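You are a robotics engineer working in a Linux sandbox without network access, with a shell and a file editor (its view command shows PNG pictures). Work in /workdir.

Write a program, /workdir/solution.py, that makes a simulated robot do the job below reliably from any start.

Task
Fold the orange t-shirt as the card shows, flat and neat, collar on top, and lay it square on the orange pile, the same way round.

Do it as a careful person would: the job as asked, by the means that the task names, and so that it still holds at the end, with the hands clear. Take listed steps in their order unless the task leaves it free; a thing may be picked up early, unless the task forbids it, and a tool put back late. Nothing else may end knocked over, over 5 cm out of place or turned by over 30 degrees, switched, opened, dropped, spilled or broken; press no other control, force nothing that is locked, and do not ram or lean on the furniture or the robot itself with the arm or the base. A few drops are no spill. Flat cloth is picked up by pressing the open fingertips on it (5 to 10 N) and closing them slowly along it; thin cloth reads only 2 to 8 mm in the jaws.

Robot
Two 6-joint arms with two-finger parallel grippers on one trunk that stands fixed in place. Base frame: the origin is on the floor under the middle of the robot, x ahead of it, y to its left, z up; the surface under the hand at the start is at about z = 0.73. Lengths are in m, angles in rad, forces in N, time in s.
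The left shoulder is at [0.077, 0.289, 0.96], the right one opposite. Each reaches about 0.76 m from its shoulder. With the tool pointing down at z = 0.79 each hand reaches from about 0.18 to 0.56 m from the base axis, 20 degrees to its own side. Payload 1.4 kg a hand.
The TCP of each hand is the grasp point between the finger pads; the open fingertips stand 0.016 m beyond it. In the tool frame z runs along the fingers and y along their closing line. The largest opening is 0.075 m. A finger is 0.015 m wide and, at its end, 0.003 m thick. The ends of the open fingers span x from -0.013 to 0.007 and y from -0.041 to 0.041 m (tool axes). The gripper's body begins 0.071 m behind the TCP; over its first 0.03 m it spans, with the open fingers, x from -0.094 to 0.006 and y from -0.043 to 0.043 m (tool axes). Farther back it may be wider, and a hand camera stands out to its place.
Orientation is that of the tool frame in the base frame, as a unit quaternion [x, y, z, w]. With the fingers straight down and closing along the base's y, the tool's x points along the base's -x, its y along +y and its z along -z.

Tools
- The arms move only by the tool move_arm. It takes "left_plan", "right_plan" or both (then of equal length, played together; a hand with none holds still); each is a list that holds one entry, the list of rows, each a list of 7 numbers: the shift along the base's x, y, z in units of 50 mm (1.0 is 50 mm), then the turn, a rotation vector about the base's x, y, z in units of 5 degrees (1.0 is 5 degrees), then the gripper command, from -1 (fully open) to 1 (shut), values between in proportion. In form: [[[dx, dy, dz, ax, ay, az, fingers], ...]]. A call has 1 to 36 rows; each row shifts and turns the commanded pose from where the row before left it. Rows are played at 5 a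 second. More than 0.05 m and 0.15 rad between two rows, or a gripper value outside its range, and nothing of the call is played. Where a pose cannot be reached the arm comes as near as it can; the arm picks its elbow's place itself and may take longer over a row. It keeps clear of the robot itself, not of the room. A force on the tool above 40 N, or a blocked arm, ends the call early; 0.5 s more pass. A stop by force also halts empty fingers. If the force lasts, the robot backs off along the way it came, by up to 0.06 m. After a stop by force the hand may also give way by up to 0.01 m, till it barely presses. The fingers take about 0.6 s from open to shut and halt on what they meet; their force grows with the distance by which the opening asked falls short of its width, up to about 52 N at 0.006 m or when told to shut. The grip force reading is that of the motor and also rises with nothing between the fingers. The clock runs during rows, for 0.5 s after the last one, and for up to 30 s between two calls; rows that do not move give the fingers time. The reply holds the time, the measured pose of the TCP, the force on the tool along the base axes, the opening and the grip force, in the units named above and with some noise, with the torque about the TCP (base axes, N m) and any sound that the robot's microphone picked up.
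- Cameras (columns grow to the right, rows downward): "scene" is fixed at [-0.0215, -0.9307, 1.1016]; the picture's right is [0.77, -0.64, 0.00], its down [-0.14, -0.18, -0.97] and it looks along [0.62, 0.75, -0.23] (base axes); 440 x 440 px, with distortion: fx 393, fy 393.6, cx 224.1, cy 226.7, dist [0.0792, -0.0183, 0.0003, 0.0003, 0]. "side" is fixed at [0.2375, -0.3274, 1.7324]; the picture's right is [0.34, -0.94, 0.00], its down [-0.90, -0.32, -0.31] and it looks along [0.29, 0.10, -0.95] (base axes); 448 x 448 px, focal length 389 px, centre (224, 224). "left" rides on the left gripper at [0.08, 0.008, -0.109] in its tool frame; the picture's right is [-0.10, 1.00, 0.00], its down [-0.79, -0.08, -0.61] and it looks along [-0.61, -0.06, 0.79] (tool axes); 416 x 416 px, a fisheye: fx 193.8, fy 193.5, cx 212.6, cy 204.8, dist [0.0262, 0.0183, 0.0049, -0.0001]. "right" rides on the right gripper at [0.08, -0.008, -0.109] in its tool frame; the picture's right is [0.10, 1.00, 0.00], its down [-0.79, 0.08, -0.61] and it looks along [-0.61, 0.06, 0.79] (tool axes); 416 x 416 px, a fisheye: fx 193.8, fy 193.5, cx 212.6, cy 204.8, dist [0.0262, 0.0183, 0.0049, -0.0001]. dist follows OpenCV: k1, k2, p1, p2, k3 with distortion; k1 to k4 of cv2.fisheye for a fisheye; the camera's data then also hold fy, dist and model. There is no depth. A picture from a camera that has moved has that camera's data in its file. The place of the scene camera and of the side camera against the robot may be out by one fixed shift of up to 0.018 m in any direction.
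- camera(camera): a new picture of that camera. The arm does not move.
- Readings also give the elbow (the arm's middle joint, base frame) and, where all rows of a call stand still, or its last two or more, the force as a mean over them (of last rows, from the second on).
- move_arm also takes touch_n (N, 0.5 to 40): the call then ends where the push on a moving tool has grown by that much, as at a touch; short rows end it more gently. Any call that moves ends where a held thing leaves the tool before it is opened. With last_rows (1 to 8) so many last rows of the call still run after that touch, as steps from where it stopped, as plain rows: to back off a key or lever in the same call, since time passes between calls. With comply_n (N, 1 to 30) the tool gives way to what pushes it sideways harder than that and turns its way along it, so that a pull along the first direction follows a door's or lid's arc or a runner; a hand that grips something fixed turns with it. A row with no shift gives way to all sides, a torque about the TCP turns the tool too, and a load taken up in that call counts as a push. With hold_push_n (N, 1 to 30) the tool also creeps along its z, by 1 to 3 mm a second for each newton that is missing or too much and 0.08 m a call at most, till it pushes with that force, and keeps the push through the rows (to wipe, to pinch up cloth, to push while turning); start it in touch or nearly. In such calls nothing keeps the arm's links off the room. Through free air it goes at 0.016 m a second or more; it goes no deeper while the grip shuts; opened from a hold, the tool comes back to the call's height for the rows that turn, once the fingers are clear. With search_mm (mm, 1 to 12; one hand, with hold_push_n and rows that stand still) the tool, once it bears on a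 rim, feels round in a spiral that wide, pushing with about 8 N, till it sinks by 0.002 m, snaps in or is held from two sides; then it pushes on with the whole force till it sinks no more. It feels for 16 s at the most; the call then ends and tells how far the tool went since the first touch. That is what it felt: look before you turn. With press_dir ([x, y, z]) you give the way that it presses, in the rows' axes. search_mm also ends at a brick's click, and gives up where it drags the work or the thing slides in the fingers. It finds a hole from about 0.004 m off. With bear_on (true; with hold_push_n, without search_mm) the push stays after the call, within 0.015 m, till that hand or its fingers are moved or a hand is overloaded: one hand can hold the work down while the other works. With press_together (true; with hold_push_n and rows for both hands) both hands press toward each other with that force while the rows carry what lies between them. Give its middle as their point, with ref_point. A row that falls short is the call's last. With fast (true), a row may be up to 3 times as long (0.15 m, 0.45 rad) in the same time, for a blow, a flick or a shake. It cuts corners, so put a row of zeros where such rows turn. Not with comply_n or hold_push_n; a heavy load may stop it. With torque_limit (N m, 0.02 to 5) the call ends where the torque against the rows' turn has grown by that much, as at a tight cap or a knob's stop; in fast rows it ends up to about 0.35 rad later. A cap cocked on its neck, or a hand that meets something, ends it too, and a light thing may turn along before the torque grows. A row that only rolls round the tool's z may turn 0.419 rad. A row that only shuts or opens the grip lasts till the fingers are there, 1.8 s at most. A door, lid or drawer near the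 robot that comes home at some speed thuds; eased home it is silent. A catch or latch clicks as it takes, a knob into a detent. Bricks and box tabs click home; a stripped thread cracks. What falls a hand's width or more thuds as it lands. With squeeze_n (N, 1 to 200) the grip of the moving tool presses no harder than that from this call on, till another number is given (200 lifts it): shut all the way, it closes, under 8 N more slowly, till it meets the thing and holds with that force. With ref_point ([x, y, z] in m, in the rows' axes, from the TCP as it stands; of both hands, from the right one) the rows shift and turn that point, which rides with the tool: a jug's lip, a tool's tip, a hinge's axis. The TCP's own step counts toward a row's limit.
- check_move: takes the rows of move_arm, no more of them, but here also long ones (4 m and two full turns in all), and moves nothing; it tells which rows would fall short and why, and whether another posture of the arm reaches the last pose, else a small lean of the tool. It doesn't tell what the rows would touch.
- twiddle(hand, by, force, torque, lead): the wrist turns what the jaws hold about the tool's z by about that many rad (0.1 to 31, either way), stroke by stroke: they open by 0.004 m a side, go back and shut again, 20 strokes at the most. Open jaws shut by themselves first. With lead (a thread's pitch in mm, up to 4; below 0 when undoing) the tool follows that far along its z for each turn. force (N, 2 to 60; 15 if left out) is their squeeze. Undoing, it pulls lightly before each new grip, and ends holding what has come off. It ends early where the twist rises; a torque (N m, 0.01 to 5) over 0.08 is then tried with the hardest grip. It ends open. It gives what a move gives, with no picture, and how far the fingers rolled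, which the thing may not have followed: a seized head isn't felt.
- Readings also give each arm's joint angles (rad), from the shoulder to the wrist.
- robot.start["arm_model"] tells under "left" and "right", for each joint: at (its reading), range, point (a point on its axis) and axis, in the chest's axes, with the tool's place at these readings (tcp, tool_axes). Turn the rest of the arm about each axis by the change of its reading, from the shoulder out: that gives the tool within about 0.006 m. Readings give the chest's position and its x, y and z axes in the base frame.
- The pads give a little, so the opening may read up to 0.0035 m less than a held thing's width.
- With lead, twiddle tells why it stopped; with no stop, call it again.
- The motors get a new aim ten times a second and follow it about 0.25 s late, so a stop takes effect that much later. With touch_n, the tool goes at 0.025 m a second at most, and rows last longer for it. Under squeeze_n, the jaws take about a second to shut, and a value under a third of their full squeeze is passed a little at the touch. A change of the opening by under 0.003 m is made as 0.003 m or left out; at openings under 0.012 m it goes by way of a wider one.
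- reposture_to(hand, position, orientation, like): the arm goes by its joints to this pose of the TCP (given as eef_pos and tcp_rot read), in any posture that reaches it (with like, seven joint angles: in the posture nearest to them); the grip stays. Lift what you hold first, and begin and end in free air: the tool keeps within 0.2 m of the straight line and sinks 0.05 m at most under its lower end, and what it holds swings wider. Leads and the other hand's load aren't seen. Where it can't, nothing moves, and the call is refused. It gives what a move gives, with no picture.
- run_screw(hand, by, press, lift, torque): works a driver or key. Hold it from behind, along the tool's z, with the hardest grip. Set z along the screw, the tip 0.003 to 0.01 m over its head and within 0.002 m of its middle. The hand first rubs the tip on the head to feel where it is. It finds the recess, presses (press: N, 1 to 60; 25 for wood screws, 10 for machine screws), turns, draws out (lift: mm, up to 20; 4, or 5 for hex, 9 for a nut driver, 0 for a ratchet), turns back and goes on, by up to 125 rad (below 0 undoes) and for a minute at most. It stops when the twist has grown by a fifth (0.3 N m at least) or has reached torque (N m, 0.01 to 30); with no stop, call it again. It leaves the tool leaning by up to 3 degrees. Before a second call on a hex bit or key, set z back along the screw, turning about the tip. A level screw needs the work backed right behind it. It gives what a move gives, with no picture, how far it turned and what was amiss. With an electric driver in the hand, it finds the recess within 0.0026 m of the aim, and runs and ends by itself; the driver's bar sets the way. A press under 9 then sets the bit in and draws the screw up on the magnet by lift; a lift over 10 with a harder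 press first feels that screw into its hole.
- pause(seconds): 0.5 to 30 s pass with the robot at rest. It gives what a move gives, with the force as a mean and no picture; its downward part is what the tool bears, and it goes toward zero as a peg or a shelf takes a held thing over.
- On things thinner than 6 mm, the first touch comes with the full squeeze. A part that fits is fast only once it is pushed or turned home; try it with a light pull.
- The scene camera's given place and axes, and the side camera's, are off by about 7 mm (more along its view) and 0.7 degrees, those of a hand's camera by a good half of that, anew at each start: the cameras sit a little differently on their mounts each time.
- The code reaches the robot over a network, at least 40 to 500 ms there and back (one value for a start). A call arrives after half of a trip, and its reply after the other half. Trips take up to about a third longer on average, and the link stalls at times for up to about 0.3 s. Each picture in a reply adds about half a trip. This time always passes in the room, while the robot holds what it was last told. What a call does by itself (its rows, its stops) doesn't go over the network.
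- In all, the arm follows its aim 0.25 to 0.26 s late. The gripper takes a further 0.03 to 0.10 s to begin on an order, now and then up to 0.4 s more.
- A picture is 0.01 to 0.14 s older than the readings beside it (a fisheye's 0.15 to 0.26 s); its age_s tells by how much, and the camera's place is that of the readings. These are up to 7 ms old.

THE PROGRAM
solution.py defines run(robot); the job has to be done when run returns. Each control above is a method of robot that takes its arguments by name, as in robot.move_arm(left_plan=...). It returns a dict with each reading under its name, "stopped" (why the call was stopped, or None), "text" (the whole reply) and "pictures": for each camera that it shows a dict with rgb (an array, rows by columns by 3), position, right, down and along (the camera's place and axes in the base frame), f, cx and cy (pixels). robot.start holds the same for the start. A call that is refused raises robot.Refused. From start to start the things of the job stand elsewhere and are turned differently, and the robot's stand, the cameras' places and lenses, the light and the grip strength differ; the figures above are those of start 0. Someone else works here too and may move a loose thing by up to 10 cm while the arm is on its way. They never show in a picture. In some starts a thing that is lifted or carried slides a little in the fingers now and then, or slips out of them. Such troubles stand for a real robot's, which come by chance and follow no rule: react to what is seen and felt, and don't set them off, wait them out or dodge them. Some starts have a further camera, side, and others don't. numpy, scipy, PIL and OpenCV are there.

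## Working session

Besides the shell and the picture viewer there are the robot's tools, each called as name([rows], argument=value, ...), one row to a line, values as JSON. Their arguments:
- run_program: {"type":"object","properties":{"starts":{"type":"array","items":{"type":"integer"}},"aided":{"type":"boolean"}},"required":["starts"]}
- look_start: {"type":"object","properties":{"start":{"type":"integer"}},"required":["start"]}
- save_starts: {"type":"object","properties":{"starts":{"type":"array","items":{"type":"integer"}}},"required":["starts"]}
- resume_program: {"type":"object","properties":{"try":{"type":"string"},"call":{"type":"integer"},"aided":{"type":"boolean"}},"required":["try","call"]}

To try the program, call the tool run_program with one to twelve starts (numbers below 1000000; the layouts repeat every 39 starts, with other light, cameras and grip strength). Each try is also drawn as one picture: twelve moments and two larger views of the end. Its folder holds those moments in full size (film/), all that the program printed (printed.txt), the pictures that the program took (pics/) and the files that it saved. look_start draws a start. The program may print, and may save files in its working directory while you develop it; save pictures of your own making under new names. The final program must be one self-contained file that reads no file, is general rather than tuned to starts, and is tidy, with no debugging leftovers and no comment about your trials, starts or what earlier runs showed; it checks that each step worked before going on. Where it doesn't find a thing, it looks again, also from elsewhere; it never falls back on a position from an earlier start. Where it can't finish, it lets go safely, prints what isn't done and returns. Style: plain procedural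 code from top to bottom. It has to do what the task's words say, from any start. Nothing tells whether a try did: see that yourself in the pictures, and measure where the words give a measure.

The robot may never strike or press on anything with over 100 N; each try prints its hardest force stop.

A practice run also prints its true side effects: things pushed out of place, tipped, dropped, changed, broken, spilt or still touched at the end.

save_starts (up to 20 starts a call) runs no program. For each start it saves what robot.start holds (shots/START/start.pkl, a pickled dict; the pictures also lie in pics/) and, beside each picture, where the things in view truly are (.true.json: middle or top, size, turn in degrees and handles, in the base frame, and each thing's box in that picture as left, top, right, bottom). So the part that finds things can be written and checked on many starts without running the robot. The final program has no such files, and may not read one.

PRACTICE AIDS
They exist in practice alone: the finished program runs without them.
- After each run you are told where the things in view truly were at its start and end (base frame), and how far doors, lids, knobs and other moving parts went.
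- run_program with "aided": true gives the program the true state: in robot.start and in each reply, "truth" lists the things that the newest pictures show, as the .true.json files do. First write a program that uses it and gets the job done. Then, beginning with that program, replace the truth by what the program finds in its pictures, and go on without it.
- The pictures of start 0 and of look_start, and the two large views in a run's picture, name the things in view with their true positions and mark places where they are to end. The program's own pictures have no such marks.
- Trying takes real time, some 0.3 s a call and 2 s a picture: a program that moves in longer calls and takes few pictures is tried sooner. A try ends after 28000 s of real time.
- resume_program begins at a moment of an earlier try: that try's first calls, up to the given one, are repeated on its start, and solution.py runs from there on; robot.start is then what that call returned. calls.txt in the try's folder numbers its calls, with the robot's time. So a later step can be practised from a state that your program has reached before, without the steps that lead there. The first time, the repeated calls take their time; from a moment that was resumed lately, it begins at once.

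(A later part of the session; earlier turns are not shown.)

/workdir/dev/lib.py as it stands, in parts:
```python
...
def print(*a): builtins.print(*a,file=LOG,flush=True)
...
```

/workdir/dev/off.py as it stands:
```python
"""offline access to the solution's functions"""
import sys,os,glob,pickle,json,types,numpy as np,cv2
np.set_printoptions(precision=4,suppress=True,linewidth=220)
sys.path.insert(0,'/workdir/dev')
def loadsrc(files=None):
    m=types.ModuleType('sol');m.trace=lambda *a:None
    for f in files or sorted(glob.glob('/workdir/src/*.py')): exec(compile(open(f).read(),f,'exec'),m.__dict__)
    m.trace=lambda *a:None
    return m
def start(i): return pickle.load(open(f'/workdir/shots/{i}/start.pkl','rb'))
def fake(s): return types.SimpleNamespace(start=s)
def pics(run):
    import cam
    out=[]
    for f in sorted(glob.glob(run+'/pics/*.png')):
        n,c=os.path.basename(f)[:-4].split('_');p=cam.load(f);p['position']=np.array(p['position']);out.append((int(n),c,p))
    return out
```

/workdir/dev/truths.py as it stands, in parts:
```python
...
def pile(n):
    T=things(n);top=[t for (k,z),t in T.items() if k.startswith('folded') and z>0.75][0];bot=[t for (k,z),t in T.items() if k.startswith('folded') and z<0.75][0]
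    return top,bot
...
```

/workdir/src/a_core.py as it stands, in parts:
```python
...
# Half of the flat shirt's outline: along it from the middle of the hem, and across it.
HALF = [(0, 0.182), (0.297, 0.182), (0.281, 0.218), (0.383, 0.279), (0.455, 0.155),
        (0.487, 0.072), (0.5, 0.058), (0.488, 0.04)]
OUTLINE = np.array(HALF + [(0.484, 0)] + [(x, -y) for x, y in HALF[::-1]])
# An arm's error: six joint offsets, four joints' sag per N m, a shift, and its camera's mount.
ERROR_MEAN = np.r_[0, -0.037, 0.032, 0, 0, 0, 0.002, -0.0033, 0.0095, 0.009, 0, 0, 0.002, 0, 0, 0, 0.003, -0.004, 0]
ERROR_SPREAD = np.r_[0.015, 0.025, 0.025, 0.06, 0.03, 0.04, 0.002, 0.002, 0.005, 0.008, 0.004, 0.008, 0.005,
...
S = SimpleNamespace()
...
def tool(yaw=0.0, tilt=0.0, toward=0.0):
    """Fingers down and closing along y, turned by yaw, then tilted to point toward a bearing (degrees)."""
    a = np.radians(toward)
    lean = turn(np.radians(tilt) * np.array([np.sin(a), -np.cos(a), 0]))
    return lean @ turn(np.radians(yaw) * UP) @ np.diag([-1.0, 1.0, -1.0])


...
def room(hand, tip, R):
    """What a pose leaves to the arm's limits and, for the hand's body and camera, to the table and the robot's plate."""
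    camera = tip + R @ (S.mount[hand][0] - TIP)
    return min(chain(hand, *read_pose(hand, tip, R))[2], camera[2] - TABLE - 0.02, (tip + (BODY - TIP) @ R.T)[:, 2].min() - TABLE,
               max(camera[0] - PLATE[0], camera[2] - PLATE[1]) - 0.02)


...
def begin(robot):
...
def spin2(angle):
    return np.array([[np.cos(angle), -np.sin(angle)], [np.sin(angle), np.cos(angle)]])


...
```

View /tmp/s.png

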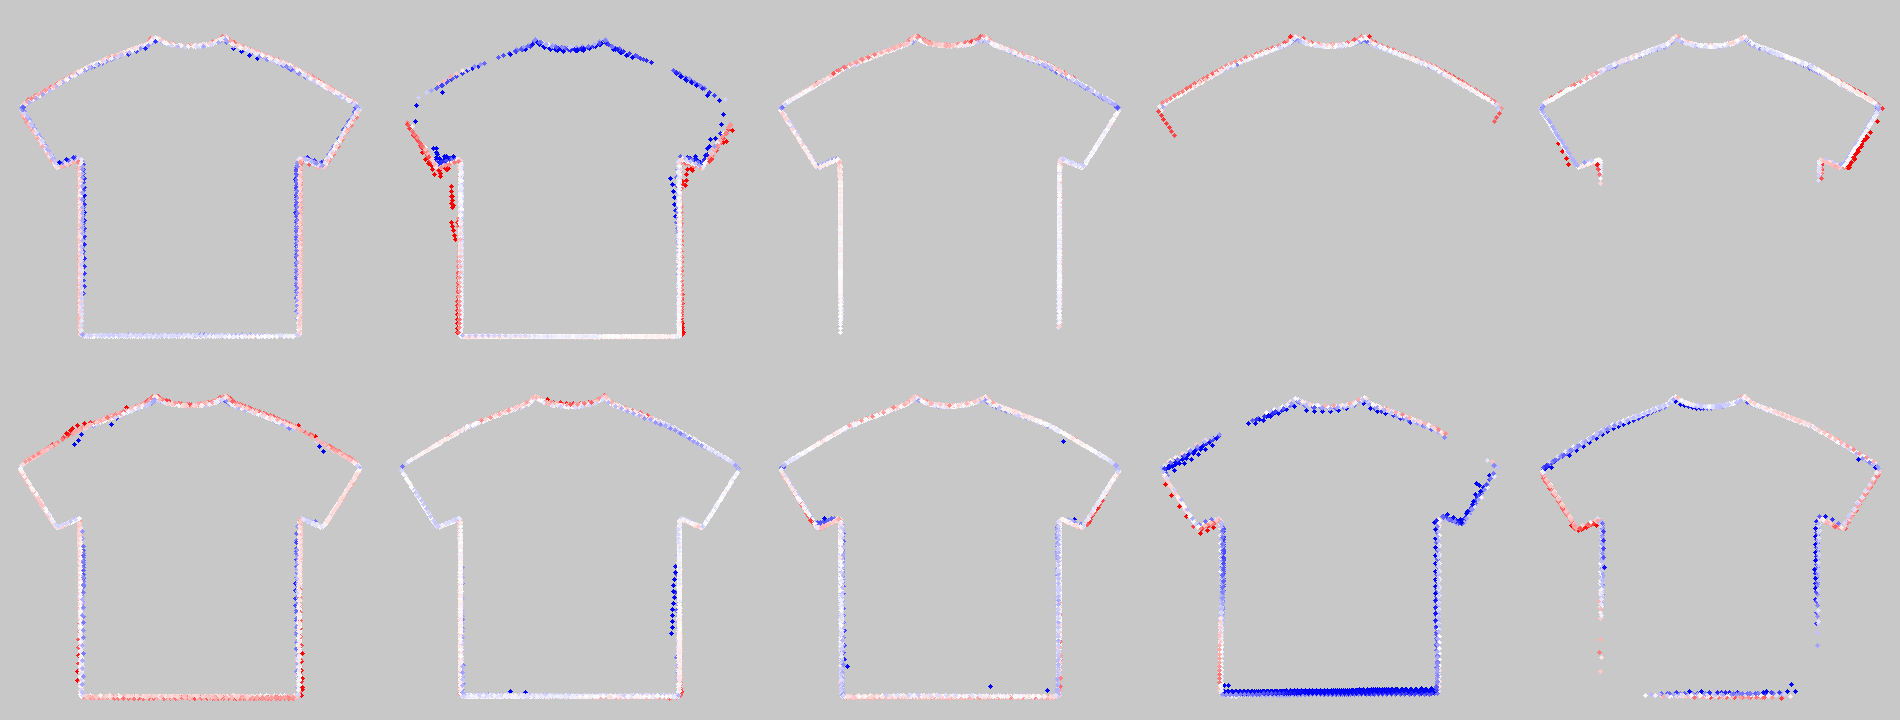

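```bash
cd /workdir && python3 - <<'E'
s=open('src/a_core.py').read()
s=s.replace("""HALF = [(0, 0.182), (0.297, 0.182), (0.281, 0.218), (0.383, 0.279), (0.455, 0.155),
        (0.487, 0.072), (0.5, 0.058), (0.488, 0.04)]""","""HALF = [(0, 0.182), (0.296, 0.182), (0.282, 0.221), (0.383, 0.285), (0.451, 0.169),
        (0.489, 0.07), (0.5, 0.059), (0.489, 0.037)]""")
s=s.replace("np.r_[0, -0.037, 0.032, 0, 0, 0, 0.002, -0.0033, 0.0095, 0.009, 0, 0, 0.002, 0, 0, 0, 0.003, -0.004, 0]","np.r_[0, -0.032, 0.04, 0, 0, 0, 0.0012, -0.0036, 0.0128, 0.018, 0, 0, 0.0025, 0, 0, 0, 0, -0.002, 0]")
open('src/a_core.py','w').write(s)
E
cat dev/mock.py; cd dev; cat > reach4.py <<'E'
import off,truths,numpy as np
m=off.loadsrc();S=m.S;m.begin(off.fake(off.start(0)))
for h in m.HANDS: S.error[h]=m.ERROR_MEAN.copy()
def rng(h,p,mk):
    ok=[l for l in range(-30,91,5) if m.room(h,p,mk(l))>0.008]
    return '%3d..%2d'%(ok[0],ok[-1]) if ok else '   --  '
def row(c,a,z):
    d=m.spin2(np.radians(a))@[0,0.078];L,R=np.r_[c+d,z],np.r_[c-d,z]
    return ' '.join([rng('left',L,lambda l:m.tool(a-90,l,a-90)),'o'+rng('right',R,lambda l:m.tool(a+90,l,a+90)),'i'+rng('right',R,lambda l:m.tool(a-90,l,a+90))])
for F in((0.42,-0.05),(0.46,-0.05),(0.5,-0.05),(0.46,0.05),(0.46,-0.12)):
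    print(F,*['| a=%d %s'%(a,row(np.array(F),a,0.74)) for a in(0,20,40,60)])
for n in range(20):
    t,_=truths.pile(n);c=np.array(t['centre'][:2]);a=t['yaw']+90;d=m.spin2(np.radians(a))@[1,0]
    print('%2d'%n,c,'%3d'%a,*['| '+row(c+d*u,a,z) for u,z in((0.115,1.02),(0.02,0.91),(-0.1,0.8))])
E
python3 reach4.py
```

```text
"""dry run of solution.py on an ideal robot: prints the room to limits for each call"""
import sys;sys.path.insert(0,'/workdir/dev')
from off import *
from scipy.spatial.transform import Rotation as Rot
class Mock:
    class Refused(Exception): pass
    def __init__(s,m,n):
        s.m=m;s.start=start(n);s.r=dict(s.start);s.aim={h:(np.array(s.r[h+'_eef_pos']),Rot.from_quat(s.r[h+'_tcp_rot']).as_matrix()) for h in m.HANDS};s.n=0
    def move_arm(s,**k):
        m=s.m;s.r=dict(s.r,stopped=None,text='');out=[]
        for h in m.HANDS:
            if h+'_plan' not in k: continue
            rows=k[h+'_plan'][0];p,R=s.aim[h];rm=9;cz=9;pl=9
            for r in rows:
                assert np.linalg.norm(r[:3])<=1 and np.linalg.norm(r[3:6])*5<=8.59
                p=p+np.array(r[:3])*.05;R=m.turn(np.radians(r[3:6])*5)@R;rm=min(rm,m.chain(h,p,R)[2])
                c=p+R@[0.08,0,-0.109];cz=min(cz,c[2])
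                if c[2]<0.91: pl=min(pl,c[0])
            s.aim[h]=p,R;s.r[h+'_eef_pos']=p;s.r[h+'_tcp_rot']=Rot.from_matrix(R).as_quat();s.r[h+'_finger_force']=0;s.r[h+'_grip_width']=max(0.003,(1-rows[-1][6])/2*.075)
            if rm<0.005 or cz<0.765 or pl<0.19: out.append('%s to %s room %.3f camz %.3f camx %.3f'%(h,m.S.goal[h][0],rm,cz,pl))
        s.r['time']+=0.2*len(rows)+0.8;s.n+=1
        if out: print('  call',s.n,*out)
        return s.r
    def camera(s,camera): return s.start
    def pause(s,seconds): s.r['time']+=seconds;return s.r
def dry(n,frame=None):
    os.makedirs('/tmp/dry_start%d'%n,exist_ok=True);os.chdir('/tmp/dry_start%d'%n)
    m=types.ModuleType('sol');exec(compile(open('/workdir/solution.py').read(),'solution.py','exec'),m.__dict__)
    t=json.load(open(glob.glob('/workdir/shots/%d/pics/*scene.true.json'%(n%39))[0]))['things'];t=[x for x in t if x['name']=='orange t-shirt'][0]
    fr=np.array([t['neck'][0]-0.484,t['neck'][1],0]);m.survey=lambda:(fr,[]);m.save=lambda *a:0;m.DRY=True;m.trace=lambda *a:0;m.take=lambda *a:[]
    r=Mock(m,n%39);print('start',n,fr);m.run(r);print('  time %.0f calls %d'%(r.r['time'],r.n))
if __name__=='__main__':
    for n in sys.argv[1:]: dry(int(n))
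(0.42, -0.05) | a=0 -15..50 o-30..50 i-10..40 | a=20 -10..50 o-30..50 i-30..40 | a=40 -10..50 o-30..30 i-30..30 | a=60 -10..50 o-30..-15 i-30.. 5
(0.46, -0.05) | a=0  -5..50 o-30..50 i-15..40 | a=20  -5..50 o-30..50 i-30..40 | a=40  -5..50 o-30..25 i-30..15 | a=60  -5..50 o-30..-30 i-30..-5
(0.5, -0.05) | a=0   5..50 o-15..50 i-20..40 | a=20   5..50 o-30..50 i-30..35 | a=40   5..50 o-30..10 i-30..-10 | a=60   5..50 o   --   i-30..-20
(0.46, 0.05) | a=0 -30..50 o -5..50 i 15..40 | a=20 -20..50 o -5..50 i-25..40 | a=40 -20..50 o-10..-5 i-30..-20 | a=60 -20..50 o-30..-10 i-30..-30
(0.46, -0.12) | a=0  10..50 o-30..50 i-30..40 | a=20  10..50 o-30..40 i-30..40 | a=40   5..50 o-30..10 i-30..15 | a=60   5..50 o   --   i-30.. 0
 0 [ 0.345 -0.417]   2 |    --   o-30..-20 i   --   |  65..90 o-30..-10 i-30..15 |  45..70 o   --   i-30..40
 1 [ 0.351 -0.454]  21 |  80..90 o   --   i-30..-30 |  65..90 o   --   i-30.. 5 |    --   o   --   i-30..25
 2 [ 0.327 -0.324]   7 |  60..90 o-30..-25 i   --   |  40..90 o-30..10 i-30..30 |  25..70 o-30..-10 i-30..60
 3 [ 0.372 -0.257]  -5 |  75..90 o   --   i   --   |  40..90 o-30..40 i-30..55 |  10..70 o-30..30 i-30..70
 4 [ 0.333 -0.378] -15 |    --   o   --   i   --   |  70..90 o-30..25 i-30..40 |  35..70 o-30..10 i-30..65
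 5 [ 0.33  -0.358]   9 |  65..90 o-30..-20 i-30..-30 |  45..90 o-30..-5 i-30..20 |  35..70 o-30..-25 i-30..50
 6 [ 0.336 -0.402]  -9 |    --   o-30..-30 i   --   |  70..90 o-30..10 i-30..25 |  40..70 o-30..-5 i-30..55
 7 [ 0.369 -0.349]  -1 |  85..90 o   --   i   --   |  55..90 o-30..15 i-30..25 |  35..70 o-30.. 5 i-30..55
 8 [ 0.394 -0.347]  15 |  70..90 o-30..-30 i   --   |  50..90 o-30..-5 i-30..10 |  40..70 o-30..-30 i-30..40
 9 [ 0.391 -0.419]  13 |  85..90 o-30..-25 i   --   |  65..90 o   --   i-30.. 5 |  55..70 o   --   i-30..30
10 [ 0.381 -0.475]   8 |    --   o   --   i   --   |  85..90 o   --   i-30.. 0 |  70..70 o   --   i-30..25
11 [ 0.449 -0.318]  12 |  80..90 o   --   i   --   |  55..90 o-30..10 i-30.. 5 |  35..70 o-30..-5 i-30..40
12 [ 0.317 -0.372]   1 |  75..90 o-30..-20 i-30..-30 |  50..90 o-30.. 0 i-30..25 |  35..70 o-30..-15 i-30..55
13 [ 0.383 -0.364]  14 |  70..90 o-30..-25 i   --   |  50..90 o-30..-10 i-30..10 |  40..70 o   --   i-30..40
14 [ 0.33  -0.386]  15 |  65..90 o-30..-15 i-30..-25 |  50..90 o-30..-30 i-30..15 |    --   o   --   i-30..40
15 [ 0.317 -0.371]   5 |  70..90 o-30..-15 i-30..-25 |  50..90 o-30..-5 i-30..25 |  35..70 o-30..-25 i-30..50
16 [ 0.37  -0.428]  -1 |    --   o-30..-30 i   --   |  75..90 o-30..-5 i-30..10 |  50..70 o-30..-25 i-30..40
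17 [ 0.316 -0.436]  -1 |    --   o-30..-20 i-30..-30 |  65..90 o-30..-15 i-30..15 |  50..70 o   --   i-30..40
18 [ 0.317 -0.431]   2 |  90..90 o-30..-15 i-30..-30 |  65..90 o-30..-20 i-30..15 |  50..70 o   --   i-30..40
19 [ 0.347 -0.402]  -1 |    --   o-30..-25 i   --   |  65..90 o-30.. 0 i-30..20 |  45..70 o-30..-20 i-30..50
```

```bash
cd /workdir && grep -h -o "[^|]*reach[^|]*" runs/0*/log.txt | sed 's/.*w0\.[0-9]* //' | cut -c1-260 | sed 's/[0-9.]\+/N/g' | sort | uniq -c | sort -rn | head -8; grep -h -o "stopped in.*" runs/0*/log.txt | cut -c1-200 | sed 's/[0-9.]\+/N/g' | sort | uniq -c | sort -rn | head
```

```text
     10  left hand out of reach, approached as far as the arm can: row N (row N: joint N at its end (N is at the shoulder); short by N m and N rad) right hand out of reach, approached as far as the arm can: row N (row N: joint N at its end (N is at the shoulde
      9  left hand out of reach, approached as far as the arm can: row N (row N: the arm would meet the robot's body; short by N m and N rad)
      8  right hand out of reach, approached as far as the arm can: row N (row N: the arm would meet the other arm; short by N m and N rad)
      8  left hand out of reach, approached as far as the arm can: row N (row N: the arm would meet the other arm; short by N m and N rad) right hand out of reach, approached as far as the arm can: row N (row N: the arm would meet the other arm; short by N
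      7  left hand out of reach, approached as far as the arm can: row N (row N: the arm would meet the other arm; short by N m and N rad)
      5  left hand out of reach, approached as far as the arm can: row N (row N: the arm would meet the other arm; short by N m and N rad) right hand out of reach, approached as far as the arm can: row N (row N: the arm would meet the other arm; short by N 
      4 CHK N -N N -N left hand would fall short: row N, N, N, N, N, N, N, N, N, N (row N: the arm would meet the robot's body; short by N m and N rad; no clear posture reaches the last pose from here)
      4 CHK N -N N -N left hand would fall short: row N, N, N, N, N, N, N, N (row N: the arm would meet the robot's body; short by N m and N rad; no clear posture reaches the last pose from here)
      4 stopped in row N (right hand): the force on the tool passed its limit at N N (the readings are from after the stop); the commanded pose is now the measured one
      3 stopped in row N (left hand): the arm was blocked (arm near the other arm); the commanded pose is now the measured one left hand out of reach, approached as far as the arm can: row N (row N: the arm w
      2 stopped in row N (left hand): the held thing left the tool; the commanded pose is now the measured one
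      2 stopped in row N (left hand): the force on the tool passed its limit at N N (the readings are from after the stop); the commanded pose is now the measured one
      2 stopped in row N (left hand): the arm was blocked (arm near the other arm); the commanded pose is now the measured one left hand out of reach, approached as far as the arm can: row N (row N: the ar
      1 stopped in row N (right hand): the held thing left the tool; the commanded pose is now the measured one
      1 stopped in row N (right hand): the arm was blocked; the commanded pose is now the measured one
      1 stopped in row N (left hand): the force on the tool passed its limit at N N (the readings are from after the stop); the commanded pose is now the measured one left hand out of reach, approached as fa
      1 stopped in row N (left hand): the arm was blocked (arm near the other arm); the commanded pose is now the measured one
```

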